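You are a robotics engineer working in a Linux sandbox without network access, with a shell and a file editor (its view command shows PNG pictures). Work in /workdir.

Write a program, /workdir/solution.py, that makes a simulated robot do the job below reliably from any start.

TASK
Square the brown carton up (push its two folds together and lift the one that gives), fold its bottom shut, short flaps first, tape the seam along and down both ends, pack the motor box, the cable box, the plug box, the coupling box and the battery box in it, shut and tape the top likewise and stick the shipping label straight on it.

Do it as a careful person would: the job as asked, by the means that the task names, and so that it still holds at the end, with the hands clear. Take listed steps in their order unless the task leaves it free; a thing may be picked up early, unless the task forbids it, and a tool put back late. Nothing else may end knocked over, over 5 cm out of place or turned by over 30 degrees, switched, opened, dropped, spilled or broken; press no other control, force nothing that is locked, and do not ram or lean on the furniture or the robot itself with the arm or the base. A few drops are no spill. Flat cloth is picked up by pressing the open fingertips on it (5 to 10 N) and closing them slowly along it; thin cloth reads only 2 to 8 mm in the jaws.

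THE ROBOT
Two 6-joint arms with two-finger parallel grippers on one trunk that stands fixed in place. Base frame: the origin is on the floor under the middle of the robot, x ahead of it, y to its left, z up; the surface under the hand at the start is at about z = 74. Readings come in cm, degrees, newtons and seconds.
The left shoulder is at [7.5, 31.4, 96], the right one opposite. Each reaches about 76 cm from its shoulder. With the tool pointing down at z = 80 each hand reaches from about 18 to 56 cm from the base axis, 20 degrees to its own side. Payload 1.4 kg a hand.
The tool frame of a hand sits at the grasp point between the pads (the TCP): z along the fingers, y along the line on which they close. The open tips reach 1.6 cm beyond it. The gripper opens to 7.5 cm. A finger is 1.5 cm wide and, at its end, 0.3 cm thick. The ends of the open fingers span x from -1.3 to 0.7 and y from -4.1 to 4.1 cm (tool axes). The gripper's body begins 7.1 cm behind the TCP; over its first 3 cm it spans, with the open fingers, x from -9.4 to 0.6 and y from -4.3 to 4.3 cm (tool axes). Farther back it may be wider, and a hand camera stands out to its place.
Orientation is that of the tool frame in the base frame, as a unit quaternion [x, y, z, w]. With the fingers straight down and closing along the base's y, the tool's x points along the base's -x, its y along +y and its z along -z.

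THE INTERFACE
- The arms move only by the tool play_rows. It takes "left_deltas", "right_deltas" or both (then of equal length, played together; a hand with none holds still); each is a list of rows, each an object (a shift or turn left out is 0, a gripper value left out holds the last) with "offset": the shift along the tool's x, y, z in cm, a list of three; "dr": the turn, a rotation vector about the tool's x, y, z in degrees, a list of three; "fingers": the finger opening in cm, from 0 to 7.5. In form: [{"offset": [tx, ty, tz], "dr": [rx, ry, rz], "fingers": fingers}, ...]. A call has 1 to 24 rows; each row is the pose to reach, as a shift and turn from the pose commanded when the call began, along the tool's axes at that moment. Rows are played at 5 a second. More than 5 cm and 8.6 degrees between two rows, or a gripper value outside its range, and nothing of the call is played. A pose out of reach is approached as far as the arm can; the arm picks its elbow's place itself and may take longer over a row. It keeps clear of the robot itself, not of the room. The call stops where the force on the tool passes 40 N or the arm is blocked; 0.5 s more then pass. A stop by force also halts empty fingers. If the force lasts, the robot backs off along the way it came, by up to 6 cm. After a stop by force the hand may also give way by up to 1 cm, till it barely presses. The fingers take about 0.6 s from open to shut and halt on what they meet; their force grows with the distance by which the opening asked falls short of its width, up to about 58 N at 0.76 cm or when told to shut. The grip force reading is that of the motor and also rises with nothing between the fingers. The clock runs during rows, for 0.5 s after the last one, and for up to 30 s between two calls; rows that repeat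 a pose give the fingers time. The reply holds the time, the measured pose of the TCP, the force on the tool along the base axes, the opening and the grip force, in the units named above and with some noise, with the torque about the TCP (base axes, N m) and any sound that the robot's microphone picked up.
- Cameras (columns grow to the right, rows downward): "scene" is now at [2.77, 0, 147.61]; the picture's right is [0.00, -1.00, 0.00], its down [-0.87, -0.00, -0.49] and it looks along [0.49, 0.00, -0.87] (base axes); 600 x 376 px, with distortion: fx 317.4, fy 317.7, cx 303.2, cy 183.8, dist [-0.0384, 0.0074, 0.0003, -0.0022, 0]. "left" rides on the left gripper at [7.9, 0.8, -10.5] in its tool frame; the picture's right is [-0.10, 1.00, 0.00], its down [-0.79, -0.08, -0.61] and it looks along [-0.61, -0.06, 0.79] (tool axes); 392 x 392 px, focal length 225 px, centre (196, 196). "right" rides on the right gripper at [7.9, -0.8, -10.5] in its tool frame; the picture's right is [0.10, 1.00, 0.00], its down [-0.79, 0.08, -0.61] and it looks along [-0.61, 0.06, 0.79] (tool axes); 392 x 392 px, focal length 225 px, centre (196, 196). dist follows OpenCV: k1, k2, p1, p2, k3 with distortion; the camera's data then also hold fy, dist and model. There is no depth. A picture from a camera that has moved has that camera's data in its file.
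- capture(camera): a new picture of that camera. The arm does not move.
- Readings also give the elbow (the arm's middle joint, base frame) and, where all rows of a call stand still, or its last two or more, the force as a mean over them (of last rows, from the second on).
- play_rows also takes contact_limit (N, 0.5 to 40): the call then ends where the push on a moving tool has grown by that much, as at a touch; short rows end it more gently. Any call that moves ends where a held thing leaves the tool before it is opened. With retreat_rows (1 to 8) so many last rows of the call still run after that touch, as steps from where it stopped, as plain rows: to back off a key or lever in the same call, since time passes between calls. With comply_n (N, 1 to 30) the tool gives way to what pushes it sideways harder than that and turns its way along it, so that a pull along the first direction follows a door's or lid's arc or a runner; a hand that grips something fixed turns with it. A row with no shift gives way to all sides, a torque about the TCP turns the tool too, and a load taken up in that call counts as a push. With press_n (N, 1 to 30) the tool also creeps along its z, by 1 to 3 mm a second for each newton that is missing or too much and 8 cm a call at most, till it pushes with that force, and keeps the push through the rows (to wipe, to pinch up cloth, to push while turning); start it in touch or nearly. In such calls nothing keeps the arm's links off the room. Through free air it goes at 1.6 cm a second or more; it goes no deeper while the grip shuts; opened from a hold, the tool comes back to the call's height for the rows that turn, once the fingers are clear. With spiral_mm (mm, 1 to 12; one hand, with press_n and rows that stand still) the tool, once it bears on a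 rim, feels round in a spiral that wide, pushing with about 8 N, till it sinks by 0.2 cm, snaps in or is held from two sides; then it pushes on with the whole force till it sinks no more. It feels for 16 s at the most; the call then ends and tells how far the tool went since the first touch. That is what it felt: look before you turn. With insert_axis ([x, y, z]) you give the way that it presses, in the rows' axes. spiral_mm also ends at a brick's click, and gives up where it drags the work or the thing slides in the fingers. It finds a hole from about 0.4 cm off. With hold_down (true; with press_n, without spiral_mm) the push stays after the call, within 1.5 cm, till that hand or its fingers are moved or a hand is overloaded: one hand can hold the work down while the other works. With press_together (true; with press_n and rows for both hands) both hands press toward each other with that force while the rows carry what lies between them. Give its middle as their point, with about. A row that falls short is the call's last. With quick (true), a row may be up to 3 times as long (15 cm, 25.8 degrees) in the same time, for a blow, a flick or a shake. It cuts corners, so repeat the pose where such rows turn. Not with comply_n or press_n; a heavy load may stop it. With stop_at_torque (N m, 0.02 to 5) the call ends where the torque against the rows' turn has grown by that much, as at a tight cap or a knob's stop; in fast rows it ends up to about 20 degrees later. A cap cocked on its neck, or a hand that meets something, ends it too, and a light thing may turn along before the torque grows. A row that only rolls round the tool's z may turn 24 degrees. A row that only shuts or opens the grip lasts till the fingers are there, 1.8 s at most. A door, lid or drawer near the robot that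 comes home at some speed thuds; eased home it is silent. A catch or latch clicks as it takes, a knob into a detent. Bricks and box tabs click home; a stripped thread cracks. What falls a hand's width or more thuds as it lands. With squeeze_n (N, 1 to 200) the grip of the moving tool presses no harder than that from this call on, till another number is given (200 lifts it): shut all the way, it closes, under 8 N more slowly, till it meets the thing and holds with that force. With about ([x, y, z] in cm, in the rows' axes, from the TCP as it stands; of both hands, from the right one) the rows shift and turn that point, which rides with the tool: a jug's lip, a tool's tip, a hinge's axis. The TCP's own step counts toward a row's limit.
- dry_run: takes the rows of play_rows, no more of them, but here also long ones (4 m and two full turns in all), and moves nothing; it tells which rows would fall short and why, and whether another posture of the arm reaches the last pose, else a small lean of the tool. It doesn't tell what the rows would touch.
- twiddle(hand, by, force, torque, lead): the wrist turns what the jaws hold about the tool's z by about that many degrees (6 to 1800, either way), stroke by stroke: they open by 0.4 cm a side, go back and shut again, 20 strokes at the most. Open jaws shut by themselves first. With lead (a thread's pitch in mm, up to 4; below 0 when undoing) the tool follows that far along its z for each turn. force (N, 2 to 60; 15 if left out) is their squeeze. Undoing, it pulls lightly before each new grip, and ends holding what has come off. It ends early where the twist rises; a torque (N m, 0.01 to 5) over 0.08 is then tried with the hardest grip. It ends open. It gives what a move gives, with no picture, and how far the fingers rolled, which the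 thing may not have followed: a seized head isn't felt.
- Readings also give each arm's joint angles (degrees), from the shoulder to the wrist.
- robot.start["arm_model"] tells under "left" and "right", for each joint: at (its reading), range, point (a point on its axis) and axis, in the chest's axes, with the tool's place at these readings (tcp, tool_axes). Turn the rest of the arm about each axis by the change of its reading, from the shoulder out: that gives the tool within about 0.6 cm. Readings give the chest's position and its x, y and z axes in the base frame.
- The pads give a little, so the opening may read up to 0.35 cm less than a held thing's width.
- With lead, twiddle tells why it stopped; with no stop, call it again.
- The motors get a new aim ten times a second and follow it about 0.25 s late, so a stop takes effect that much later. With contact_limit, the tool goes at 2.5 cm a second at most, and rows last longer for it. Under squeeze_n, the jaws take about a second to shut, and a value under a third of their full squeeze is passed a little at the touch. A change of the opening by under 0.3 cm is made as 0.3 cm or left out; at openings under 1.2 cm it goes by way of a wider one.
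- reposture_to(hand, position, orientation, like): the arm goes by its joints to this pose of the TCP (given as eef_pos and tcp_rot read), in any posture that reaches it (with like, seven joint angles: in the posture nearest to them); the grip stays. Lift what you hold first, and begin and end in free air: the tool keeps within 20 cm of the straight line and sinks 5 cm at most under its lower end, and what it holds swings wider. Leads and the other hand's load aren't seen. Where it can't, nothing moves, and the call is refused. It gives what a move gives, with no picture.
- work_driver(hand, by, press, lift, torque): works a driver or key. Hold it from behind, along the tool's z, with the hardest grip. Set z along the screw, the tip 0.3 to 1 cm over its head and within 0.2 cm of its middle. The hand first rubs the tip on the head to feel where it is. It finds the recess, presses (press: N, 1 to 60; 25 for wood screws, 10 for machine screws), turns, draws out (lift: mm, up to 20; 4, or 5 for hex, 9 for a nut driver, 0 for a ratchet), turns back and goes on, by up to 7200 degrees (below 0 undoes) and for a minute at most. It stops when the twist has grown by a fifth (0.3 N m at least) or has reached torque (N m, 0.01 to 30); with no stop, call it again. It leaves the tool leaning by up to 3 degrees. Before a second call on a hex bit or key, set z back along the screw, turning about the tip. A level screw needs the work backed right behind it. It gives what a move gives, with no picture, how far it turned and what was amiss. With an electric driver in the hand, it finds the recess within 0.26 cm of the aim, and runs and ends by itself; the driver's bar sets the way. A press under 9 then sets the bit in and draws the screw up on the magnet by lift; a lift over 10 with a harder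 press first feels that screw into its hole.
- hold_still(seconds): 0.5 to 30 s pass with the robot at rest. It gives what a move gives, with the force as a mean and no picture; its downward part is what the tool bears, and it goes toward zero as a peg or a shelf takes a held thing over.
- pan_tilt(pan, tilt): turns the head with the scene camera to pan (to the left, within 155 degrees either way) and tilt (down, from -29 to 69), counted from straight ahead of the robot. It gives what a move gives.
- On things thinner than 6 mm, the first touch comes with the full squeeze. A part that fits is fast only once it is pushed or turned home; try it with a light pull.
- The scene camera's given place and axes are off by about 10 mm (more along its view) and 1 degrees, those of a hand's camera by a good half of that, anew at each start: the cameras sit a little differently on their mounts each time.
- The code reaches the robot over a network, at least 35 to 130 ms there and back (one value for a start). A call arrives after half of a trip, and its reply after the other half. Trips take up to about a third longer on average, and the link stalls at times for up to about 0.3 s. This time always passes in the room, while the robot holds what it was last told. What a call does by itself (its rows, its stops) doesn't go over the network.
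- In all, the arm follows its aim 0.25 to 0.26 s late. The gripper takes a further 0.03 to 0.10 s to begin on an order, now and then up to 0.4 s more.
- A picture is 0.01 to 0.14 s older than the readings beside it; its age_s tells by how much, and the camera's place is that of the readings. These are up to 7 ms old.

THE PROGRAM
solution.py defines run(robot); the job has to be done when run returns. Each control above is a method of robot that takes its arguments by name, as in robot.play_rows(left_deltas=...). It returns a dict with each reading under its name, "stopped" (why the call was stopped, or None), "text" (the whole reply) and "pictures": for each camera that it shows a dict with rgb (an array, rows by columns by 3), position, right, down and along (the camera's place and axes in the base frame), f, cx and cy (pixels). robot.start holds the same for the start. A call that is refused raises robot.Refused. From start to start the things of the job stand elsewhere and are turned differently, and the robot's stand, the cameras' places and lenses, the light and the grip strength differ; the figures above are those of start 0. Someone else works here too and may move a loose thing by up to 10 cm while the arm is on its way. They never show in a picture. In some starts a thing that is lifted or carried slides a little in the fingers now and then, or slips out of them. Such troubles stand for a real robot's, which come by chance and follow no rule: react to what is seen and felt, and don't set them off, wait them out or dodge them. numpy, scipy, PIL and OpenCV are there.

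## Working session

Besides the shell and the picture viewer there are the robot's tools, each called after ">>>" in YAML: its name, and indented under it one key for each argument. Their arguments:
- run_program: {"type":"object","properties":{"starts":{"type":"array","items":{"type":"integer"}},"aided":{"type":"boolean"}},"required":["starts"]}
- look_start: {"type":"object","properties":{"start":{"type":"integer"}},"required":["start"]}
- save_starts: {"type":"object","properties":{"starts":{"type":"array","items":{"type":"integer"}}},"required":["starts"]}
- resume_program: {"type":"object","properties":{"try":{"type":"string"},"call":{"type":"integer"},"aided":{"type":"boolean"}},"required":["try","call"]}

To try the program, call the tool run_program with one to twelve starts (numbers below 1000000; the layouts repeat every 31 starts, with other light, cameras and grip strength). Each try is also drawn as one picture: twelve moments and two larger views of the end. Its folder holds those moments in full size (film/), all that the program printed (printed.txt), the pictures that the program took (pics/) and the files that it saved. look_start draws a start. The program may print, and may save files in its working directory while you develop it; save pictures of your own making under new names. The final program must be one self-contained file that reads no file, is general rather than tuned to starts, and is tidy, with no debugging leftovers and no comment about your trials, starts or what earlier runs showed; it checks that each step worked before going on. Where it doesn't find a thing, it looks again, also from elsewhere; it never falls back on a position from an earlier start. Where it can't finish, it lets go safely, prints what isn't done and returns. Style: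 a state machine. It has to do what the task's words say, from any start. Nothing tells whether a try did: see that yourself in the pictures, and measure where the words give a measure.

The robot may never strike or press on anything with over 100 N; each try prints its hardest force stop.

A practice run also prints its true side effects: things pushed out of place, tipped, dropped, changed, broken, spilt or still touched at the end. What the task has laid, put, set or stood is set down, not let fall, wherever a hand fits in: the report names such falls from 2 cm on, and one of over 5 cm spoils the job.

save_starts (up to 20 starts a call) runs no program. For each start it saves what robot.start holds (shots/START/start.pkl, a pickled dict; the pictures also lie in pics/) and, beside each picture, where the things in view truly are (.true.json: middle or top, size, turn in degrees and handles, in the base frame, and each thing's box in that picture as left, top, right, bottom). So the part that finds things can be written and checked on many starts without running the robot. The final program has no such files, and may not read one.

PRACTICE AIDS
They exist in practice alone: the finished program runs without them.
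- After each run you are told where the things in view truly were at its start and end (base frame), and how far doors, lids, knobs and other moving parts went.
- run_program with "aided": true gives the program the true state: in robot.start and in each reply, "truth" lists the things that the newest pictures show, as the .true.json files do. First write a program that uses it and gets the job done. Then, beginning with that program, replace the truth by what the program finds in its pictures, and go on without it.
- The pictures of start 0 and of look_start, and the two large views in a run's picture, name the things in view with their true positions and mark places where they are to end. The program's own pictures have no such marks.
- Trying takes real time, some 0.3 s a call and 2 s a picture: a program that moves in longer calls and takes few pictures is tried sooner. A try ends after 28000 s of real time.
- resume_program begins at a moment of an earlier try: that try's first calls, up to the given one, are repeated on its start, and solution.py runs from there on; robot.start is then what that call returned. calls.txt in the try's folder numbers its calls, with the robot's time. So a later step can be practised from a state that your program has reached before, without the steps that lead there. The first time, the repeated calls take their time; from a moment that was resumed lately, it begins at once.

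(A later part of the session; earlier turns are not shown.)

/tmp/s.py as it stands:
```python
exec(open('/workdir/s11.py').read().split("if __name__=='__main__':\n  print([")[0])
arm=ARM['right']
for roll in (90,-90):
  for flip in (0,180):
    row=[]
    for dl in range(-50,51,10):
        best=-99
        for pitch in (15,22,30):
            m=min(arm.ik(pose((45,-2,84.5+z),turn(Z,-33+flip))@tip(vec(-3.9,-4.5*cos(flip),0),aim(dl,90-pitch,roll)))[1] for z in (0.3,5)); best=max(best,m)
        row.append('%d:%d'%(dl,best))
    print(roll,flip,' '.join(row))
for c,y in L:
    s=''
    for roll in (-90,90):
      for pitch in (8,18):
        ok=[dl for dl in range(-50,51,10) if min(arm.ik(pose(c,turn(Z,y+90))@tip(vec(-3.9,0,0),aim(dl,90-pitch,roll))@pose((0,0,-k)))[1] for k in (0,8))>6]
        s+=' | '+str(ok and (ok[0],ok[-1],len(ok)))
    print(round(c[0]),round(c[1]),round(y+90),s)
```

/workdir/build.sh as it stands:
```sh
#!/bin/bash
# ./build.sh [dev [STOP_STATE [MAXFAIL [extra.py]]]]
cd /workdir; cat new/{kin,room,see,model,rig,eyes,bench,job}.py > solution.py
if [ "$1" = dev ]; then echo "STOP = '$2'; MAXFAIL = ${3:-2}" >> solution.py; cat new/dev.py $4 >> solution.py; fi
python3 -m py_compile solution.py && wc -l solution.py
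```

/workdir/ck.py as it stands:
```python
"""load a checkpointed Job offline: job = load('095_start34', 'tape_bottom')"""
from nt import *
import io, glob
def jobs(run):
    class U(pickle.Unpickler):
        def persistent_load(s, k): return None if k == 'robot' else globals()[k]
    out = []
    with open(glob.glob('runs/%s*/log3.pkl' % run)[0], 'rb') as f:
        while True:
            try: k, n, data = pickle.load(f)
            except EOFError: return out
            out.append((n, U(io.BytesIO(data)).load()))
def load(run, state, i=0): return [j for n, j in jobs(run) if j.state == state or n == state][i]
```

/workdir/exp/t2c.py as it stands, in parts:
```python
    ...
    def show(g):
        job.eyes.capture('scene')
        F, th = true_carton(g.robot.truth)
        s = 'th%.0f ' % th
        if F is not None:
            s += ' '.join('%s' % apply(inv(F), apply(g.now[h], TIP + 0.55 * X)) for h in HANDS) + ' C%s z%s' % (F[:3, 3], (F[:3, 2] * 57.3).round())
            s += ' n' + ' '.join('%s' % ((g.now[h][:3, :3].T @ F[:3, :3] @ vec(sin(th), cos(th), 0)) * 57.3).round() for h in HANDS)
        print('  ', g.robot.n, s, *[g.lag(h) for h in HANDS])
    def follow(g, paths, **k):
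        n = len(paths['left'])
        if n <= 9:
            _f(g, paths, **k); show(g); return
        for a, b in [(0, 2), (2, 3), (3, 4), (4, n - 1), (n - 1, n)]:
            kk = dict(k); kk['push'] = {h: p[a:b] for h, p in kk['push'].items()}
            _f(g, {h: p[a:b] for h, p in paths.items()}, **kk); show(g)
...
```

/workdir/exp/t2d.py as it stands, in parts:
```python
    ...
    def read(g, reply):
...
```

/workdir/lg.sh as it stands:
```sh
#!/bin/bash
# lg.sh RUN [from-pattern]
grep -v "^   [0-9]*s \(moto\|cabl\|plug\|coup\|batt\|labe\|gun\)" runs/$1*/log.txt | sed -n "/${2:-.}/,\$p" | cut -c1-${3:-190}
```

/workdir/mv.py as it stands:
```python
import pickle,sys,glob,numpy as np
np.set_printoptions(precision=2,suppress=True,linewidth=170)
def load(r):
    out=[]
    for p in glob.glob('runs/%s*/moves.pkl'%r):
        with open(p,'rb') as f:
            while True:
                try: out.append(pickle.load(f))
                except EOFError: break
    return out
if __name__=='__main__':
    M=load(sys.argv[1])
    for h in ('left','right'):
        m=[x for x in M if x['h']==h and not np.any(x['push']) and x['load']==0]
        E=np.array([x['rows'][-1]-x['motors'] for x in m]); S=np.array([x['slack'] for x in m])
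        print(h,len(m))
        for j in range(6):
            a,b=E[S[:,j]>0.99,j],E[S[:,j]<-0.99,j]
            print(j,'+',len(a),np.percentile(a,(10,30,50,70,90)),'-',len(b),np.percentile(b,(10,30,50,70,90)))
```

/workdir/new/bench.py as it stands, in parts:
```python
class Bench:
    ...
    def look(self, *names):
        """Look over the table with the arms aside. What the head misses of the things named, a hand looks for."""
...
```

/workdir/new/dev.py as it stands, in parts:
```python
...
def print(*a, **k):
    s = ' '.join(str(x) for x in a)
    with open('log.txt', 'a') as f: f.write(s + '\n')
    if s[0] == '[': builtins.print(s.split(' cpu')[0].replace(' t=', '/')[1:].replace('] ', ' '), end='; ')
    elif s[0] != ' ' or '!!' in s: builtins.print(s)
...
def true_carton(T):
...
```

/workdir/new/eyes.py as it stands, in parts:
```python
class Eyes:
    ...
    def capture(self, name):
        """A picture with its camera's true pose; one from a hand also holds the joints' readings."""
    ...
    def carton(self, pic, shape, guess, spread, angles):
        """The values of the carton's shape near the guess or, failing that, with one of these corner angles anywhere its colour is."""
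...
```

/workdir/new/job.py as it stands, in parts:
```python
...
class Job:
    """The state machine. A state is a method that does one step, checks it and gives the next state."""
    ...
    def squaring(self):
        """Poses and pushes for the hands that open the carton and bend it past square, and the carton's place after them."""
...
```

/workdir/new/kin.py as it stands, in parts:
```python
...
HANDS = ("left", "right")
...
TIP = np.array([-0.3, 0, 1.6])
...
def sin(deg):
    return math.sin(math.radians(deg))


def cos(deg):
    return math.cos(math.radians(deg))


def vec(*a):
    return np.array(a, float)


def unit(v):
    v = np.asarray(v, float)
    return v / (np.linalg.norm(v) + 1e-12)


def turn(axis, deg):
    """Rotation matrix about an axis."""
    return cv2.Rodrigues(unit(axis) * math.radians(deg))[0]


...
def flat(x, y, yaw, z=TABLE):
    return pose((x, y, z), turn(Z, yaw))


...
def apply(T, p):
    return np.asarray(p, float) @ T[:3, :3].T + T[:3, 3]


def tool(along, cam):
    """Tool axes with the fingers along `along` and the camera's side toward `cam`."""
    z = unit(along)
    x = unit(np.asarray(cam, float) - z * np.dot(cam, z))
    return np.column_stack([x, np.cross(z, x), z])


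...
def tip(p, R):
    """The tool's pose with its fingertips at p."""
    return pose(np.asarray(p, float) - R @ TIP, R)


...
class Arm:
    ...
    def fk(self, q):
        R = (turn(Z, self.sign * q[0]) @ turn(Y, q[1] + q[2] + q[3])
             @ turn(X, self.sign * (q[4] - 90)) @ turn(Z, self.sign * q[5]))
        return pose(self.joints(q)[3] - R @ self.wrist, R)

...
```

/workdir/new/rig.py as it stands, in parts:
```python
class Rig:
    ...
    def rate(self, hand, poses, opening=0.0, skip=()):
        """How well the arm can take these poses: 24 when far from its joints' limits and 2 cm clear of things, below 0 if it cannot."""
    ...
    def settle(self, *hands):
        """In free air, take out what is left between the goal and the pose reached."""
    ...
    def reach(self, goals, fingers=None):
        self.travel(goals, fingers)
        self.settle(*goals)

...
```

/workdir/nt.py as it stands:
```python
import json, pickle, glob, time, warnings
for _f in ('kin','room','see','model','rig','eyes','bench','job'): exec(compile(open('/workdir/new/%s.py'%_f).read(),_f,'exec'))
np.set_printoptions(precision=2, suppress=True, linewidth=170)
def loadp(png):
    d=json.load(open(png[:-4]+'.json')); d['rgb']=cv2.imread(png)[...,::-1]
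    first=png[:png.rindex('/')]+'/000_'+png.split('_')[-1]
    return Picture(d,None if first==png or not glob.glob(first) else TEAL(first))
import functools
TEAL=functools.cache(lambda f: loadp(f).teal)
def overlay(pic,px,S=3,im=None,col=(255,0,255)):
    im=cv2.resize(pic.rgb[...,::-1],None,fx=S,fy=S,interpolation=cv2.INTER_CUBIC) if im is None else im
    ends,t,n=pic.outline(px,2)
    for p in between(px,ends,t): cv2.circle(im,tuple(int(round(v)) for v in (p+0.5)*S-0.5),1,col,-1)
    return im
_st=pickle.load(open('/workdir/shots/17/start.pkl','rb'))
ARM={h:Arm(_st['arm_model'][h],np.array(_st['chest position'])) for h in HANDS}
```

```bash
cd /workdir; cat > /tmp/a.py <<'E'
import mv,numpy as np
from nt import *
M=mv.load('116_start32')
import ck
job=ck.load('116_start32',127)
for x in M:
    if 129<=x['n']<=153 or 166<=x['n']<=170:
        a=job.rig.arm[x['h']]
        T=a.fk(x['angles'])
        print(x['n'],x['h'][0],len(x['rows']),'tip',apply(T,TIP),'lag',x['lag'],'push',x['push'],'F',np.array(x['F']),'q',x['goal'].round(),'lead',(x['rows'][-1]-x['motors']).round())
P,F,pl=job.squaring()
for h in HANDS:
    print(h,[ (apply(T,TIP).round(1),T[:3,2].round(2)) for T in P[h][2:5]])
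print(pl, job.bench.carton)
E
python3 /tmp/a.py 2>&1 | cut -c1-230 || true; cp /tmp/a.py a_.py; python3 a_.py | cut -c1-230; grep -n "" runs/116_start32/printed.txt | tail -20 | cut -c1-300
```

```text
129 l 16 tip [28.47 22.21 79.1 ] lag [0.12 0.05 0.  ] push [0. 0. 0.] F [-0.7  1.3  4.3] q [-17.  28. 138.  26.  42.  11.] lead [ 0.  1.  0. -1. -1.  1.]
129 r 16 tip [ 46.95 -17.88  79.14] lag [-0.15  0.1   0.04] push [0. 0. 0.] F [ 0.3 -1.1  2.4] q [17. 42. 87. 41. 89. -8.] lead [ 0.  2.  1.  1. -0.  1.]
131 l 4 tip [28.16 22.08 75.39] lag [-0.18 -0.08  0.09] push [0. 0. 0.] F [-3.4 -1.   2.8] q [-17.  37. 138.  17.  42.  11.] lead [ 0.  1. -1. -1. -1.  1.]
131 r 4 tip [ 46.93 -17.82  75.39] lag [-0.17  0.16  0.09] push [0. 0. 0.] F [ 0.1 -1.2  2.7] q [17. 46. 89. 35. 89. -8.] lead [ 0.  1.  1. -1. -1.  1.]
132 l 2 tip [28.55 22.2  75.2 ] lag [ 0.2   0.04 -0.1 ] push [0. 0. 0.] F [-4.4 -1.6  3.9] q [-17.  37. 138.  17.  42.  11.] lead [ 0.  1. -1. -1. -1.  1.]
132 r 2 tip [ 47.28 -18.04  75.32] lag [ 0.19 -0.06  0.02] push [0. 0. 0.] F [ 0.5 -1.6  2.4] q [17. 46. 89. 35. 89. -8.] lead [ 0.  1.  1. -1.  1. -1.]
133 l 2 tip [28.29 22.15 75.32] lag [-0.05 -0.01  0.02] push [0. 0. 0.] F [-2.6 -1.3  1.9] q [-17.  37. 138.  17.  42.  11.] lead [ 0.  1. -0.  0. -1. -1.]
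135 l 2 tip [29.73 21.05 74.62] lag [ 0.16 -0.21  0.27] push [0. 0. 0.] F [-0.2 -2.1  2.4] q [-15.  40. 137.  11.  40.  15.] lead [0. 0. 0. 0. 1. 0.]
136 l 7 tip [32.09 23.78 78.17] lag [-0.21  0.16 -0.43] push [0. 0. 0.] F [-1.3  0.5 -3. ] q [-19.  35. 128.  30.  40.   9.] lead [ 0. -1. -1.  1. -1.  1.]
137 r 2 tip [ 46.38 -16.77  73.74] lag [ 0.05 -0.03  0.03] push [0. 0. 0.] F [-1.7 -0.7  0.1] q [19. 47. 91. 32. 90. -6.] lead [0. 0. 0. 0. 0. 0.]
138 r 7 tip [ 44.98 -16.76  78.98] lag [ 0.02  0.01 -0.17] push [0. 0. 0.] F [-1.6 -0.7 -3.2] q [20. 39. 92. 39. 90. -6.] lead [ 1. -2. -1.  1.  1.  1.]
139 l 15 tip [24.48 51.1  93.8 ] lag [-0.02 -0.08  0.26] push [0. 0. 0.] F [ 1.8 -0.3 -3.7] q [-50.   0. 110.  60.  90.   0.] lead [-1. -0. -1.  1. -0. -1.]
139 r 15 tip [ 23.49 -51.69  93.08] lag [-0.18 -0.45 -0.62] push [0. 0. 0.] F [ 3.8 -3.5  2.2] q [-50.   0. 110.  60.  90.   0.] lead [-0. -3.  1.  1. -0.  1.]
144 l 16 tip [28.2  23.75 79.04] lag [ 0.12  0.02 -0.06] push [0. 0. 0.] F [0.9 0.3 2.6] q [-21.  30. 135.  32.  43.   4.] lead [ 0.  1.  0. -0. -1. -1.]
144 r 16 tip [ 46.03 -16.54  79.07] lag [-0.14  0.17 -0.03] push [0. 0. 0.] F [-5.  -1.9  1.6] q [19. 51. 71. 58. 90. -5.] lead [ 0.  1. -0.  1. -1. -1.]
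145 r 2 tip [ 45.9  -16.61  79.07] lag [-0.27  0.1  -0.03] push [0. 0. 0.] F [-7.4 -1.8  1.3] q [19. 51. 71. 58. 90. -5.] lead [ 0.  1. -0.  0. -1. -1.]
146 r 2 tip [ 46.24 -16.41  78.93] lag [ 0.07  0.3  -0.17] push [0. 0. 0.] F [-5.8 -3.   1. ] q [19. 51. 71. 58. 90. -5.] lead [ 0.  1. -0. -1. -1. -1.]
147 r 2 tip [ 46.1  -16.75  78.92] lag [-0.08 -0.05 -0.18] push [0. 0. 0.] F [-3.8  0.5  1.5] q [19. 51. 71. 58. 90. -5.] lead [-1.  1. -0.  1. -1. -1.]
149 l 4 tip [27.99 23.65 75.2 ] lag [-0.1  -0.08 -0.1 ] push [0. 0. 0.] F [-2.6 -1.1  3.3] q [-21.  38. 135.  23.  43.   4.] lead [ 0.  1. -1. -1. -1. -1.]
149 r 4 tip [ 46.23 -16.85  75.28] lag [ 0.06 -0.15 -0.02] push [0. 0. 0.] F [-0.7  1.   2.4] q [19. 54. 74. 52. 90. -5.] lead [-0.  2.  1. -1. -1. -1.]
150 l 10 tip [28.94 22.74 74.07] lag [ 0.2   0.47 -0.03] push [ 1.63 -3.65 -2.  ] F [-2.2 13.1  1.4] q [-17.  41. 136.  17.  42.  10.] lead [ 2. -1.  0. -3. -3.  2.]
150 r 10 tip [ 45.62 -14.84  73.81] lag [ 0.1   0.41 -0.29] push [-1.63  3.65 -2.  ] F [ 5.2 -3.8  1.9] q [21. 55. 75. 50. 90. -3.] lead [ 2.  0.  1. -1. -4.  2.]
152 l 25 tip [28.66 22.49 74.12] lag [-0.08  0.21  0.02] push [ 1.56 -3.49 -0.83] F [-4.2 11.  -0.7] q [-17.  41. 136.  17.  42.  10.] lead [ 1. -1. -0. -2. -4.  1.]
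152 r 25 tip [ 44.74 -13.29  85.53] lag [ 1.22 -2.52  0.31] push [-1.56  3.49 -1.17] F [  4.4 -10.9  -0.9] q [27. 47. 64. 69. 90.  3.] lead [ 4. -1. -0. -0. -9.  4.]
153 l 13 tip [28.58 23.76 74.09] lag [ 0.49  0.03 -0.01] push [ 0.  -0.  -1.5] F [-0.2 -4.6  4.7] q [-21.  41. 135.  21.  43.   4.] lead [-1.  1. -1.  1.  2. -2.]
153 r 13 tip [ 45.9  -16.34  73.68] lag [-0.27  0.37 -0.42] push [-0.   0.  -1.5] F [-9.3 -2.7  1.9] q [19. 56. 74. 50. 90. -5.] lead [-1.  1. -1.  0.  0. -1.]
166 l 4 tip [27.6  23.99 75.36] lag [ 0.04 -0.09  0.06] push [0. 0. 0.] F [-3.  -0.5  3.1] q [-22.  38. 136.  24.  43.   3.] lead [ 0.  1. -1. -1. -1.  1.]
166 r 4 tip [ 45.62 -16.39  75.13] lag [ 0.02 -0.01 -0.17] push [0. 0. 0.] F [1.2 0.3 3.5] q [20. 53. 76. 51. 90. -4.] lead [ 0.  1.  1. -1.  1. -1.]
167 l 10 tip [28.77 22.55 74.14] lag [ 0.55 -0.07  0.04] push [ 1.63 -3.65 -2.  ] F [ 0.5  5.5 -2.5] q [-18.  41. 136.  18.  42.   8.] lead [ 1. -1.  1. -1. -2.  2.]
167 r 10 tip [ 45.09 -15.33  73.52] lag [ 0.14 -0.41 -0.58] push [-1.63  3.65 -2.  ] F [ 6.4 -2.9  1.8] q [22. 55. 76. 49. 90. -2.] lead [ 2.  0.  1. -0. -4.  2.]
169 l 25 tip [29.34 21.58 75.18] lag [ 1.12 -1.04  1.08] push [ 1.56 -3.49 -0.83] F [ 1.8  0.7 -3.4] q [-18.  41. 136.  18.  42.   8.] lead [-0. -1.  0.  0.  1. -0.]
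169 r 25 tip [42.29 -8.47 84.95] lag [-0.66  1.97 -0.27] push [-1.56  3.49 -1.17] F [-0.3 -1.7 -3. ] q [28. 46. 66. 68. 90.  4.] lead [ 1. -2. -0.  0.  1.  1.]
left [(array([28.4, 22.2, 74.1]), array([ 0.09, -0.75, -0.65])), (array([29. , 20.7, 74.1]), array([ 0.09, -0.75, -0.65])), (array([29. , 20.7, 74.1]), array([ 0.09, -0.75, -0.65]))]
right [(array([ 47.1, -18. ,  74.1]), array([ 0.16,  0.07, -0.98])), (array([ 46.4, -16.5,  74.1]), array([ 0.16,  0.07, -0.98])), (array([ 46.4, -16.4,  75.8]), array([ 0.16,  0.07, -0.98]))]
(np.float64(35.747849263605104), np.float64(-0.7690543645484595), np.float64(25.03131633857513)) [31.52  8.29 25.03  1.52]
129 l 16 tip [28.47 22.21 79.1 ] lag [0.12 0.05 0.  ] push [0. 0. 0.] F [-0.7  1.3  4.3] q [-17.  28. 138.  26.  42.  11.] lead [ 0.  1.  0. -1. -1.  1.]
129 r 16 tip [ 46.95 -17.88  79.14] lag [-0.15  0.1   0.04] push [0. 0. 0.] F [ 0.3 -1.1  2.4] q [17. 42. 87. 41. 89. -8.] lead [ 0.  2.  1.  1. -0.  1.]
131 l 4 tip [28.16 22.08 75.39] lag [-0.18 -0.08  0.09] push [0. 0. 0.] F [-3.4 -1.   2.8] q [-17.  37. 138.  17.  42.  11.] lead [ 0.  1. -1. -1. -1.  1.]
131 r 4 tip [ 46.93 -17.82  75.39] lag [-0.17  0.16  0.09] push [0. 0. 0.] F [ 0.1 -1.2  2.7] q [17. 46. 89. 35. 89. -8.] lead [ 0.  1.  1. -1. -1.  1.]
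132 l 2 tip [28.55 22.2  75.2 ] lag [ 0.2   0.04 -0.1 ] push [0. 0. 0.] F [-4.4 -1.6  3.9] q [-17.  37. 138.  17.  42.  11.] lead [ 0.  1. -1. -1. -1.  1.]
132 r 2 tip [ 47.28 -18.04  75.32] lag [ 0.19 -0.06  0.02] push [0. 0. 0.] F [ 0.5 -1.6  2.4] q [17. 46. 89. 35. 89. -8.] lead [ 0.  1.  1. -1.  1. -1.]
133 l 2 tip [28.29 22.15 75.32] lag [-0.05 -0.01  0.02] push [0. 0. 0.] F [-2.6 -1.3  1.9] q [-17.  37. 138.  17.  42.  11.] lead [ 0.  1. -0.  0. -1. -1.]
135 l 2 tip [29.73 21.05 74.62] lag [ 0.16 -0.21  0.27] push [0. 0. 0.] F [-0.2 -2.1  2.4] q [-15.  40. 137.  11.  40.  15.] lead [0. 0. 0. 0. 1. 0.]
136 l 7 tip [32.09 23.78 78.17] lag [-0.21  0.16 -0.43] push [0. 0. 0.] F [-1.3  0.5 -3. ] q [-19.  35. 128.  30.  40.   9.] lead [ 0. -1. -1.  1. -1.  1.]
137 r 2 tip [ 46.38 -16.77  73.74] lag [ 0.05 -0.03  0.03] push [0. 0. 0.] F [-1.7 -0.7  0.1] q [19. 47. 91. 32. 90. -6.] lead [0. 0. 0. 0. 0. 0.]
138 r 7 tip [ 44.98 -16.76  78.98] lag [ 0.02  0.01 -0.17] push [0. 0. 0.] F [-1.6 -0.7 -3.2] q [20. 39. 92. 39. 90. -6.] lead [ 1. -2. -1.  1.  1.  1.]
139 l 15 tip [24.48 51.1  93.8 ] lag [-0.02 -0.08  0.26] push [0. 0. 0.] F [ 1.8 -0.3 -3.7] q [-50.   0. 110.  60.  90.   0.] lead [-1. -0. -1.  1. -0. -1.]
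139 r 15 tip [ 23.49 -51.69  93.08] lag [-0.18 -0.45 -0.62] push [0. 0. 0.] F [ 3.8 -3.5  2.2] q [-50.   0. 110.  60.  90.   0.] lead [-0. -3.  1.  1. -0.  1.]
144 l 16 tip [28.2  23.75 79.04] lag [ 0.12  0.02 -0.06] push [0. 0. 0.] F [0.9 0.3 2.6] q [-21.  30. 135.  32.  43.   4.] lead [ 0.  1.  0. -0. -1. -1.]
144 r 16 tip [ 46.03 -16.54  79.07] lag [-0.14  0.17 -0.03] push [0. 0. 0.] F [-5.  -1.9  1.6] q [19. 51. 71. 58. 90. -5.] lead [ 0.  1. -0.  1. -1. -1.]
145 r 2 tip [ 45.9  -16.61  79.07] lag [-0.27  0.1  -0.03] push [0. 0. 0.] F [-7.4 -1.8  1.3] q [19. 51. 71. 58. 90. -5.] lead [ 0.  1. -0.  0. -1. -1.]
146 r 2 tip [ 46.24 -16.41  78.93] lag [ 0.07  0.3  -0.17] push [0. 0. 0.] F [-5.8 -3.   1. ] q [19. 51. 71. 58. 90. -5.] lead [ 0.  1. -0. -1. -1. -1.]
147 r 2 tip [ 46.1  -16.75  78.92] lag [-0.08 -0.05 -0.18] push [0. 0. 0.] F [-3.8  0.5  1.5] q [19. 51. 71. 58. 90. -5.] lead [-1.  1. -0.  1. -1. -1.]
149 l 4 tip [27.99 23.65 75.2 ] lag [-0.1  -0.08 -0.1 ] push [0. 0. 0.] F [-2.6 -1.1  3.3] q [-21.  38. 135.  23.  43.   4.] lead [ 0.  1. -1. -1. -1. -1.]
149 r 4 tip [ 46.23 -16.85  75.28] lag [ 0.06 -0.15 -0.02] push [0. 0. 0.] F [-0.7  1.   2.4] q [19. 54. 74. 52. 90. -5.] lead [-0.  2.  1. -1. -1. -1.]
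150 l 10 tip [28.94 22.74 74.07] lag [ 0.2   0.47 -0.03] push [ 1.63 -3.65 -2.  ] F [-2.2 13.1  1.4] q [-17.  41. 136.  17.  42.  10.] lead [ 2. -1.  0. -3. -3.  2.]
150 r 10 tip [ 45.62 -14.84  73.81] lag [ 0.1   0.41 -0.29] push [-1.63  3.65 -2.  ] F [ 5.2 -3.8  1.9] q [21. 55. 75. 50. 90. -3.] lead [ 2.  0.  1. -1. -4.  2.]
152 l 25 tip [28.66 22.49 74.12] lag [-0.08  0.21  0.02] push [ 1.56 -3.49 -0.83] F [-4.2 11.  -0.7] q [-17.  41. 136.  17.  42.  10.] lead [ 1. -1. -0. -2. -4.  1.]
152 r 25 tip [ 44.74 -13.29  85.53] lag [ 1.22 -2.52  0.31] push [-1.56  3.49 -1.17] F [  4.4 -10.9  -0.9] q [27. 47. 64. 69. 90.  3.] lead [ 4. -1. -0. -0. -9.  4.]
153 l 13 tip [28.58 23.76 74.09] lag [ 0.49  0.03 -0.01] push [ 0.  -0.  -1.5] F [-0.2 -4.6  4.7] q [-21.  41. 135.  21.  43.   4.] lead [-1.  1. -1.  1.  2. -2.]
153 r 13 tip [ 45.9  -16.34  73.68] lag [-0.27  0.37 -0.42] push [-0.   0.  -1.5] F [-9.3 -2.7  1.9] q [19. 56. 74. 50. 90. -5.] lead [-1.  1. -1.  0.  0. -1.]
166 l 4 tip [27.6  23.99 75.36] lag [ 0.04 -0.09  0.06] push [0. 0. 0.] F [-3.  -0.5  3.1] q [-22.  38. 136.  24.  43.   3.] lead [ 0.  1. -1. -1. -1.  1.]
166 r 4 tip [ 45.62 -16.39  75.13] lag [ 0.02 -0.01 -0.17] push [0. 0. 0.] F [1.2 0.3 3.5] q [20. 53. 76. 51. 90. -4.] lead [ 0.  1.  1. -1.  1. -1.]
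167 l 10 tip [28.77 22.55 74.14] lag [ 0.55 -0.07  0.04] push [ 1.63 -3.65 -2.  ] F [ 0.5  5.5 -2.5] q [-18.  41. 136.  18.  42.   8.] lead [ 1. -1.  1. -1. -2.  2.]
167 r 10 tip [ 45.09 -15.33  73.52] lag [ 0.14 -0.41 -0.58] push [-1.63  3.65 -2.  ] F [ 6.4 -2.9  1.8] q [22. 55. 76. 49. 90. -2.] lead [ 2.  0.  1. -0. -4.  2.]
169 l 25 tip [29.34 21.58 75.18] lag [ 1.12 -1.04  1.08] push [ 1.56 -3.49 -0.83] F [ 1.8  0.7 -3.4] q [-18.  41. 136.  18.  42.   8.] lead [-0. -1.  0.  0.  1. -0.]
169 r 25 tip [42.29 -8.47 84.95] lag [-0.66  1.97 -0.27] push [-1.56  3.49 -1.17] F [-0.3 -1.7 -3. ] q [28. 46. 66. 68. 90.  4.] lead [ 1. -2. -0.  0.  1.  1.]
left [(array([28.4, 22.2, 74.1]), array([ 0.09, -0.75, -0.65])), (array([29. , 20.7, 74.1]), array([ 0.09, -0.75, -0.65])), (array([29. , 20.7, 74.1]), array([ 0.09, -0.75, -0.65]))]
right [(array([ 47.1, -18. ,  74.1]), array([ 0.16,  0.07, -0.98])), (array([ 46.4, -16.5,  74.1]), array([ 0.16,  0.07, -0.98])), (array([ 46.4, -16.4,  75.8]), array([ 0.16,  0.07, -0.98]))]
(np.float64(35.747849263605104), np.float64(-0.7690543645484595), np.float64(25.03131633857513)) [31.52  8.29 25.03  1.52]
1:1/2 calibrate; 57/105 survey; 61/109 stage_gun; 81/138 clear; 103/167 clear; 124/201 clear; 127/205 square;    !! call 134 stopped: stopped in row 10 (left hand): the force on the tool passed its limit at 40 N (the readings are from after the stop); the commanded pose is now the measured one
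2:Could not square the carton up: a move was cut short (stopped in row 10 (left hand): the force on the tool passed its limit at 40 N (the readings are from after the stop); the commanded pose is now the measured one).
3:142/229 square; Could not square the carton up: its folds do not give.
4:159/262 square; Could not square the carton up: its corners stand at 2 degrees.
5:180/305 square; 
```

```bash
cd /workdir; grep -n "^def \|^TIP\|^SIDE" new/kin.py; sed -n '/^def tool/,/^def tip/p' new/kin.py; sed -n '/^def tip/,+6p' new/kin.py
cat > exp/q1.py <<'E'
def square(self):
    bench, rig = self.bench, self.rig
    for ll, lp, rl, rp, level in ((46,-20,0,10,False),(20,0,0,0,True),(32,0,0,0,True),(46,0,0,0,True),(20,0,10,0,True)):
        bench.look('carton')
        F = flat(*bench.carton[:3])
        def L(y,z):
            d = turn(Y,-lp) @ vec(0,-sin(ll),-cos(ll))
            R = tool(d, -unit(np.cross(d,Z))*np.sign(np.cross(d,Z)[0])) if level else turn(Y,-lp) @ tool(vec(0,-sin(ll),-cos(ll)),-X)
            return F @ tip((0,y,z), R)
        def Rr(y,z): return F @ tip((0,y,z), turn(Y,-rp) @ tool(vec(0,sin(rl),-cos(rl)),-X))
        print('   variant', ll, lp, rl, rp, level, rig.rate('left',[L(13,0.3)],0,['carton']), rig.rate('right',[Rr(-29,0.3)],0,['carton']))
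        rig.reach({'left':L(13.1,4),'right':Rr(-30.4,4)}, dict.fromkeys(HANDS,0))
        rig.follow({'left':[L(13.1,1.3)],'right':[Rr(-30.4,1.3)]}); rig.settle(*HANDS)
        def go(l,r,f,ld,rd,step=0.4):
            u = unit(r[:3,3]-l[:3,3]) if False else unit(apply(r,TIP)-apply(l,TIP))
            rig.follow({'left':[l],'right':[r]},step=step,push={'left':[u*f-ld*Z],'right':[-u*f-rd*Z]},most_give=24)
        go(L(13.1,0.2),Rr(-30.4,0.1),0,2,1.5)
        go(L(13.1,0.2),Rr(-28.1,0.1),4,2,1.5); show(rig,'touch')
        go(L(13.1,0.2),Rr(-28.0,1.8),9,2,0)
        for f in (9,12,15,18,21):
            go(L(13.1,0.2),Rr(-28.0,1.8),f,2,0)
            rig.robot.capture(camera='left'); th=true_carton(rig.robot.truth)[1]; show(rig,'f%d th%.1f'%(f,th))
            if th>5: break
        go(L(13.1,0.2),Rr(-28.1,0.1),3,1,0)
        go(L(13.6,0.5),Rr(-29,0.5),0,0,0)
        go(L(15,4),Rr(-31,4),0,0,0,1.5)
    self.failures['square']+=9
    return 'square'
Job.square=square
E
./build.sh dev none 1 exp/q1.py
```

```text
18:SIDE = {"left": 1, "right": -1}
20:TIP = np.array([-0.3, 0, 1.6])
27:def first(entry):
31:def sin(deg):
35:def cos(deg):
39:def vec(*a):
43:def unit(v):
48:def turn(axis, deg):
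53:def rotvec(R):
58:def pose(p, R=np.eye(3)):
64:def flat(x, y, yaw, z=TABLE):
68:def nudge(x):
73:def up(T, height):
77:def back(T, way):
82:def bearing(v):
86:def wrap(deg, period=360):
90:def inv(T):
94:def apply(T, p):
98:def tool(along, cam):
105:def aim(heading, lean, roll=0):
110:def tip(p, R):
115:def blend(A, B, t):
120:def gap(A, B):
def tool(along, cam):
    """Tool axes with the fingers along `along` and the camera's side toward `cam`."""
    z = unit(along)
    x = unit(np.asarray(cam, float) - z * np.dot(cam, z))
    return np.column_stack([x, np.cross(z, x), z])


def aim(heading, lean, roll=0):
    """Tool axes with the fingers leaning from straight down toward a heading; unrolled, the camera trails."""
    return turn(Z, heading) @ tool(vec(sin(lean), 0, -cos(lean)), vec(-cos(lean), 0, -sin(lean))) @ turn(Z, roll)


def tip(p, R):
def tip(p, R):
    """The tool's pose with its fingertips at p."""
    return pose(np.asarray(p, float) - R @ TIP, R)


def blend(A, B, t):
    w = rotvec(A[:3, :3].T @ B[:3, :3])
2026 solution.py
```

>>> resume_program:
  try: "116_start32"
  call: 127
  aided: true

```text
start 32: the program ran to its end; ended at 225 s after 14 calls; force stops 0; side effects: none; picture: runs/120_start32/film.png
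truly, at the start (base frame, cm): brown carton middle [32.0, 8.1, 74.2], turned -65.0 degrees; motor box middle [36.8, 47.3, 76.1], turned 42.0 degrees; brown carton inside top [28.0, 6.2, 82.8], turned -65.0 degrees; cable box middle [59.9, 19.9, 75.8], turned 18.0 degrees; plug box middle [49.3, 43.7, 75.6], turned 51.0 degrees; coupling box middle [38.1, 34.2, 76.0], turned -124.0 degrees; battery box middle [47.3, 25.8, 75.3], turned -122.0 degrees; shipping label middle [64.1, -33.0, 81.5], turned -90.0 degrees; brown carton front bottom flap middle [23.5, 4.1, 74.2], turned to 0.0 degrees (shut 90.0, open 0.0); brown carton left bottom flap middle [22.4, 7.5, 74.9], turned to 0.0 degrees (shut 90.0, open 0.0); brown carton back bottom flap middle [30.7, -11.3, 75.2], turned to 0.0 degrees (shut 90.0, open 0.0); brown carton left wall middle [30.5, 11.3, 74.9], turned to 2.0 degrees (shut 90.0, open 0.0); brown carton back wall middle [39.2, -7.3, 75.2], turned to 178.0 degrees (shut 90.0, open 0.0); brown carton left top flap middle [38.7, 15.1, 74.9], turned to 0.0 degrees (shut 90.0, open 0.0); brown carton front top flap middle [40.5, 12.1, 74.2], turned to 0.0 degrees (shut 90.0, open 0.0); brown carton back top flap middle [47.7, -3.3, 75.2], turned to 0.0 degrees (shut 90.0, open 0.0)
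truly, at the end (base frame, cm): brown carton middle [32.0, 8.1, 74.2], turned -65.0 degrees; motor box middle [36.8, 47.3, 76.1], turned 42.0 degrees; brown carton inside top [28.0, 6.2, 82.8], turned -65.0 degrees; cable box middle [27.8, 56.1, 75.8], turned 81.0 degrees; plug box middle [49.3, 43.7, 75.6], turned 51.0 degrees; coupling box middle [57.7, 33.8, 76.0], turned -86.0 degrees; battery box middle [47.3, 25.8, 75.3], turned -122.0 degrees; shipping label middle [64.1, -33.0, 81.5], turned -90.0 degrees; red tape gun middle [37.7, -36.7, 76.9], turned 45.0 degrees; brown carton left top flap middle [38.7, 15.1, 74.9], turned to 0.0 degrees (shut 90.0, open 0.0); brown carton back bottom flap middle [30.7, -11.3, 75.2], turned to 0.0 degrees (shut 90.0, open 0.0)
truly, parts that move: brown carton front bottom flap turns from 90 (shut) to 0 (open) degrees: 0 at the start, 0 to 0 on the way, 0 at the end; brown carton left bottom flap turns from 90 (shut) to 0 (open) degrees: 0 at the start, 0 to 0 on the way, 0 at the end; brown carton back bottom flap turns from 90 (shut) to 0 (open) degrees: 0 at the start, 0 to 0 on the way, 0 at the end; brown carton left wall turns from 90 (shut) to 0 (open) degrees: 2 at the start, 2 to 2 on the way, 2 at the end; brown carton back wall turns from 90 (shut) to 0 (open) degrees: 178 at the start, 178 to 178 on the way, 178 at the end; brown carton left top flap turns from 90 (shut) to 0 (open) degrees: 0 at the start, 0 to 0 on the way, 0 at the end; brown carton front top flap turns from 90 (shut) to 0 (open) degrees: 0 at the start, 0 to 0 on the way, 0 at the end; brown carton back top flap turns from 90 (shut) to 0 (open) degrees: 0 at the start, 0 to 0 on the way, 0 at the end
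128/206 square;    !! call 131 short {'left': (array([-14.,  30.,   0., 146.,  11.,  42.,  15.]), array([25.4, 21.2, 77.8])), 'right': (array([ 17.,  40.,   0., 100.,  30.,  91.,  -9.]), array([ 44. , -19.4,  77.2]))}
Could not square the carton up: a move was cut short (left hand out of reach, approached as far as the arm can: row 2 (row 2: the arm would meet the robot's body; short by 1.6 cm and 1.0 degrees)).
   !! call 133 short {'left': (array([-14.,  30.,   0., 146.,  10.,  42.,  15.]), array([25.6, 21.3, 77.7]))}
141/225 square;
```

```bash
cd /workdir; ./lg.sh 120 . 200; cat new/room.py
```

```text
[128 t=206] square cpu1
   129s carton [32  8 25  2] e[-0.6  0.1  0.1] -1 tilt1 th2  q0.99
   variant 46 -20 0 10 False -23.82047377182689 14.69698090444042
   !! call 131 short {'left': (array([-14.,  30.,   0., 146.,  11.,  42.,  15.]), array([25.4, 21.2, 77.8])), 'right': (array([ 17.,  40.,   0., 100.,  30.,  91.,  -9.]), array([ 44. , -19.4,  77.2]))
Could not square the carton up: a move was cut short (left hand out of reach, approached as far as the arm can: row 2 (row 2: the arm would meet the robot's body; short by 1.6 cm and 1.0 degrees)).
   !! call 133 short {'left': (array([-14.,  30.,   0., 146.,  10.,  42.,  15.]), array([25.6, 21.3, 77.7]))}
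[141 t=225] square cpu2


def block(T, size):
    """A box in space, as the pose of its middle and half its size."""
    return T, np.asarray(size, float) / 2


def distances(points, blocks):
    """The distance from each point to each block, below 0 inside."""
    T = np.array([T for T, _ in blocks])
    axes, middles = T[:, :3, :3].transpose(2, 1, 0), np.einsum("bi,bij->jb", T[:, :3, 3], T[:, :3, :3])
    p = np.reshape(points, (-1, 3))
    x, y, z = (np.abs(p @ axes[i] - middles[i]) - np.array([half[i] for _, half in blocks]) for i in range(3))
    outside = np.sqrt(np.maximum(x, 0) ** 2 + np.maximum(y, 0) ** 2 + np.maximum(z, 0) ** 2)
    return (outside + np.minimum(np.maximum(np.maximum(x, y), z), 0)).reshape(*np.shape(points)[:-1], -1)


def leeway(balls, blocks):
    """The least gap between balls (x, y, z, radius) and blocks."""
    return (distances(balls[:, :3], blocks) - balls[:, 3:]).min()


def placed(T, balls, swell=0.0):
    return np.column_stack([apply(T, balls[:, :3]), balls[:, 3] + swell])


def hand_balls(opening):
    """Balls (x, y, z, radius; tool axes) that cover the fingers, the gripper's body and the camera."""
    w = opening / 2
    fingers = [(-0.3, w + 0.1, 1.1, 0.55), (-0.6, w + 0.3, -0.2, 0.9), (-1.5, w + 0.4, -2.2, 1.4), (-3.0, w + 0.2, -4.9, 2.2),
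               (-1.7, 2.0, -9.1, 2.7), (-7.1, 2.0, -9.1, 2.7)]
    return np.array([(x, s * y, z, r) for x, y, z, r in fingers for s in (1, -1)]
                    + [(-4.4, 0, -12.5, 3.3), (-4.4, 0, -16.6, 3.8), (3.2, 0, -12.3, 1.8), (8.1, 0, -11.2, 2.7)])


class Room:
    """What the arms must keep clear of, as blocks, and ways around it."""
    LINKS = [(0, 0.45, 4.5), (0, 0.7, 4.5), (0, 0.95, 5.5), (1, 0.2, 6.0), (1, 0.45, 5.0), (1, 0.7, 4.5), (1, 1.0, 4.5), (2, 0.5, 3.5),
             (3, 0.5, 3.3), (3, 1.0, 3.7)]
    WEIGHT = vec(1, 1, 0.8, 0.45, 0.4, 0.25)
    MARGIN = 4.0

    def __init__(self, arms):
        self.arm = arms
        self.things = {"table": [block(pose((60, 0, TABLE - 10)), (200, 240, 20))],
                       "trunk": [block(pose((4, 0, 82)), (26, 86, 14)), block(pose((-5, 0, 120)), (10, 10, 70))]}
        self.held = {h: np.zeros((0, 4)) for h in HANDS}
        self.random = np.random.default_rng(0)

    def balls(self, hand, Q, opening):
        points, tcp, R = self.arm[hand].frames(np.atleast_2d(Q))
        own = np.vstack([hand_balls(opening), self.held[hand]])
        links = np.stack([points[:, i] * (1 - t) + points[:, i + 1] * t for i, t, _ in self.LINKS], 1)
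        return (np.concatenate([tcp[:, None] + np.einsum("nij,sj->nsi", R, own[:, :3]), links], 1),
                np.concatenate([own[:, 3], [r for _, _, r in self.LINKS]]))

    def blocks(self, skip=()):
        return [b for name, parts in self.things.items() if name not in skip for b in parts]

    def gauge(self, hand, opening, other=None, skip=()):
        """A function that gives, for many sets of angles, the gap from each ball to each thing and to the arm's own upper part.

        other holds the balls of the other arm."""
        blocks, links = self.blocks(skip), len(self.LINKS)

        def gaps(Q):
            centres, radii = self.balls(hand, Q, opening)
            upper = np.concatenate([centres[:, -links:2 - links], np.tile(self.arm[hand].base, (len(centres), 1, 1))], 1)
            own = np.linalg.norm(centres[:, :, None] - upper[:, None], axis=-1).min(-1, keepdims=True) - 7.5
            own[:, -links:] = 99
            d = np.concatenate([distances(centres, blocks), own], -1)
            if other is not None:
                apart = np.linalg.norm(centres[:, :, None] - other[0][:, None], axis=-1) - other[1]
                d = np.concatenate([d, apart.min(-1, keepdims=True)], -1)
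            return d - radii[:, None]
        return gaps

    def line(self, a, b, step=2.0):
        return np.linspace(a, b, 2 + int(np.abs((b - a) * self.WEIGHT).sum() / step))

    def way(self, hand, begin, end, gaps):
        """Corners of a clear way between two sets of angles; only near its ends may it be as close as they are."""
        arm = self.arm[hand]
        ends = np.array([begin, end])
        near = gaps(ends)
        for margin in (self.MARGIN, 2.5, 1.2):
            def clear(a, b):
                Q = self.line(a, b)
                far = np.abs((Q[:, None] - ends) * self.WEIGHT).sum(-1)[..., None, None]
                return (gaps(Q) >= np.minimum((near - 0.4 + 0.05 * far).min(1), margin)).all()
            path = [begin, end] if clear(begin, end) else self.search(arm, begin, end, clear)
            if path:
                return self.shorten(path, clear)
        raise Trouble("no clear way for the %s arm" % hand)

    def search(self, arm, begin, end, clear):
        """Grow a tree of clear steps from either end till they meet."""
        trees = [[[begin]], [[end]]]
        low, high = np.maximum(arm.lo + 6, (-90, -50, 20, -90, 20, -120)), np.minimum(arm.hi - 6, (90, 70, 160, 90, 160, 120))

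        def nearest(tree, q):
            return tree[int(np.argmin(np.abs((np.array([p[-1] for p in tree]) - q) * self.WEIGHT).sum(1)))]
        for i in range(1500):
            own, other = trees[i % 2], trees[1 - i % 2]
            if i % 4 < 2:
                aim = self.random.uniform(low, high)
            else:
                aim = np.clip(own[self.random.integers(len(own))][-1] + self.random.normal(0, 8, 6) / self.WEIGHT, arm.lo + 3, arm.hi - 3)
            branch = nearest(own, aim)
            q = branch[-1] + (aim - branch[-1]) * min(1, 35 / np.abs((aim - branch[-1]) * self.WEIGHT).sum())
            if clear(branch[-1], q):
                own.append(branch + [q])
                rest = nearest(other, q)
                if clear(q, rest[-1]):
                    path = own[-1] + rest[::-1]
                    return path[::-1] if i % 2 else path
        return None

    def shorten(self, path, clear):
        for _ in range(60 if len(path) > 2 else 0):
            s, t = np.sort(self.random.uniform(-0.3, len(path) - 0.7, 2).clip(0, len(path) - 1 - 1e-9))
            a, b = (path[int(u)] + (path[int(u) + 1] - path[int(u)]) * (u % 1) for u in (s, t))
            if int(s) != int(t) and clear(a, b):
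                path = path[:int(s) + 1] + [a, b] + path[int(t) + 1:]
        return path
```

```bash
cd /workdir; python3 - <<'E'
s=open('exp/q1.py').read()
s=s.replace("((46,-20,0,10,False),(20,0,0,0,True),(32,0,0,0,True),(46,0,0,0,True),(20,0,10,0,True))","((46,20,0,10,False),(20,15,0,0,True),(32,15,0,0,True),(46,20,0,0,True),(20,15,10,0,True))")
open('exp/q1.py','w').write(s)
E
cat > a_.py <<'E'
from nt import *
import ck
job=ck.load('116_start32',127); rig=job.rig
F=flat(*job.bench.carton[:3])
for ll in (15,20,32,46):
  for level in (0,1):
    out=[]
    for lp in (-10,0,10,15,20,30):
        d = turn(Y,-lp) @ vec(0,-sin(ll),-cos(ll))
        R = tool(d, -unit(np.cross(d,Z))*np.sign(np.cross(d,Z)[0])) if level else turn(Y,-lp) @ tool(vec(0,-sin(ll),-cos(ll)),-X)
        out.append(round(rig.rate('left',[F@tip((0,13,0.5),R),F@tip((0,13,4),R)],0,['carton','table'])))
    print(ll,level,out)
E
python3 a_.py; ./build.sh dev none 1 exp/q1.py
```

```text
15 0 [-8, -32, -52, -60, -66, -75]
15 1 [-18, -32, -16, -10, -8, -107]
20 0 [-14, -38, -55, -62, -67, -101]
20 1 [-25, -38, -30, -26, -101, -110]
32 0 [-28, -48, -62, -66, -101, -108]
32 1 [-38, -48, -49, -48, -103, -119]
46 0 [-44, -59, -68, -71, -102, -117]
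46 1 [-51, -59, -62, -63, -101, -120]
2026 solution.py
```

```bash
cd /workdir; cat dry.py | head -90; cat dr.sh; cat nt.py
```

```text
"""kinematic dry run of the whole job on known layouts: python3 dry.py [layouts]"""
from nt import *
import sys
LAY=pickle.load(open('layouts.pkl','rb'))
class Robot:
    class Refused(Exception): pass
    def __init__(s,n): s.start=pickle.load(open(f'shots/{n}/start.pkl','rb')); s.t=0
LOG={}
def play(g,commands,fingers=None,**o):
    n=len(next(iter(commands.values()))); g.robot.t+=0.2*n+0.7*math.ceil(n/24)
    for h in commands:
        g.sent[h]=commands[h][-1]; g.angles[h]=g.goal[h]; g.now[h]=g.arm[h].fk(g.goal[h])
        if fingers and h in fingers: g.opening[h]=fingers[h] if fingers[h] or 'squeeze_n' not in o else g.width
    g.motors=dict(g.sent)
_run=Rig.run
Rig.lag=lambda g,h: NONE
def run_(g,angles,*a,**k):
    for h,Q in angles.items():
        m=min(g.arm[h].ik(g.arm[h].fk(q))[1] for q in Q); LOG['m']=min(LOG.get('m',99),m)
        d=g.gauge(h,0,('carton','table','label')+tuple(BOXES)+('gun',))(np.array(Q)).min(); LOG['c']=min(LOG.get('c',99),d)
    QL,QR=(np.array(angles[h]) if h in angles else g.goal[h][None] for h in HANDS); LOG['a']=min(LOG.get('a',99),g.apart(QL,QR,0).min())
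    return _run(g,angles,*a,**k)
Rig.run=run_; Rig.play=play; Rig.wait=lambda g,s: setattr(g.robot,'t',g.robot.t+s)
_park=Rig.park
def park(g,*h): g.unsure=set(); _park(g,*h)
Rig.park=park
_pick=Bench.pick
def pick(b,hand,name,grip,width,*a): b.rig.width=width or 0.0; LOG['x']=LOG.get('x','')+name[:3]+' '; _pick(b,hand,name,grip,width,*a); b.rig.width=0.3
Bench.pick=pick
_di=Job.draw_in
def di(j,name,path,goal):
    LOG['x']=LOG.get('x','')+'hook-%s(%d) '%(name[:3],2*len(path)-8); _di(j,name,path,goal)
Job.draw_in=di
Eyes.capture=lambda e,n: None; Eyes.held=lambda e,h,n,g: g
Eyes.carton=lambda e,pic,shape,guess,*a: guess
exec(__import__('textwrap').dedent(open('new/job.py').read().split('    def tape(self):')[1].split('    def check_tape')[0].join(('    def tape(self):',''))).replace('< 0.6 for','< 0.9 for')); Job.tape=tape; Job.check_tape=lambda j: None
def main(n):
    L=LAY[n]; Eyes.calibrate=lambda e: vec(*L['carton'],2)
    def sur(e,pic):
        e.table=np.float32([(min(20,L['carton'][0]-12),-60),(99,-60),(99,58),(min(20,L['carton'][0]-12),58)]).reshape(-1,1,2); return [block(pose((max(v[0] for k,v in L.items() if 'box' in k)+21,10,89)),(24,45,30))]
    Eyes.surroundings=sur
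    def thing(e,pic,name,near=None,taken=()):
        if near is not None: return near
        if name=='gun': return flat(*L.get('red tape gun',(L['carton'][0],L['carton'][1]-42,10)),GUN_HEIGHT)
        if name=='label': x,y,a=L.get('shipping label',(70,-35,-90)); return flat(x,y,a+90,LABEL_HEIGHT)
        x,y,a=L[name+' box']; s=e.size[name]; return box_pose((x,y,a+90*(s[0]<s[1])),s)
    Eyes.thing=thing
    r=Robot(n); j=Job(r); j.rig.width=0.3; out=''; t0=time.time(); seq=[]
    while j.state!='done' and not ('-c' in sys.argv and j.state=='square'):
        st=j.state
        if not seq or seq[-1][0]!=st: LOG.clear(); seq.append([st,None])
        try: j.state=getattr(j,st)()
        except Trouble as e: out+=' FAIL %s: %s'%(st,e); seq[-1][1]=dict(LOG); break
        seq[-1][1]=dict(LOG)
        if j.failures[st]>=5: out+=' LOOP '+st; break
    bad=' '.join('%s(m%.0f c%.1f a%.1f)'%(s,l.get('m',99),l.get('c',99),l.get('a',99)) for s,l in seq if l.get('m',99)<3 or l.get('c',99)<-3 or l.get('a',99)<0 or '-v' in sys.argv)
    print(n,'%.0fs cpu %.0f'%(r.t,time.time()-t0),bad,'|',' / '.join(l.get('x','') for s,l in seq if s in('clear','pack')),out,flush=True)
if __name__=='__main__':
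    for n in [int(a) for a in sys.argv[1:] if a[0]!='-'] or range(20): main(n)
#!/bin/bash
# dr.sh "layouts" flags
L=($1); A=(); B=(); for i in "${!L[@]}"; do if ((i%2)); then B+=(${L[$i]}); else A+=(${L[$i]}); fi; done
OMP_NUM_THREADS=1 python3 dry.py ${A[@]} $2 > /tmp/dry0.txt 2>&1 & OMP_NUM_THREADS=1 python3 dry.py ${B[@]} $2 > /tmp/dry1.txt 2>&1; wait
cat /tmp/dry0.txt /tmp/dry1.txt | (grep -q Traceback /tmp/dry[01].txt && tail -20 || sort -n) | cut -c1-220
import json, pickle, glob, time, warnings
for _f in ('kin','room','see','model','rig','eyes','bench','job'): exec(compile(open('/workdir/new/%s.py'%_f).read(),_f,'exec'))
np.set_printoptions(precision=2, suppress=True, linewidth=170)
def loadp(png):
    d=json.load(open(png[:-4]+'.json')); d['rgb']=cv2.imread(png)[...,::-1]
    first=png[:png.rindex('/')]+'/000_'+png.split('_')[-1]
    return Picture(d,None if first==png or not glob.glob(first) else TEAL(first))
import functools
TEAL=functools.cache(lambda f: loadp(f).teal)
def overlay(pic,px,S=3,im=None,col=(255,0,255)):
    im=cv2.resize(pic.rgb[...,::-1],None,fx=S,fy=S,interpolation=cv2.INTER_CUBIC) if im is None else im
    ends,t,n=pic.outline(px,2)
    for p in between(px,ends,t): cv2.circle(im,tuple(int(round(v)) for v in (p+0.5)*S-0.5),1,col,-1)
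    return im
_st=pickle.load(open('/workdir/shots/17/start.pkl','rb'))
ARM={h:Arm(_st['arm_model'][h],np.array(_st['chest position'])) for h in HANDS}
```

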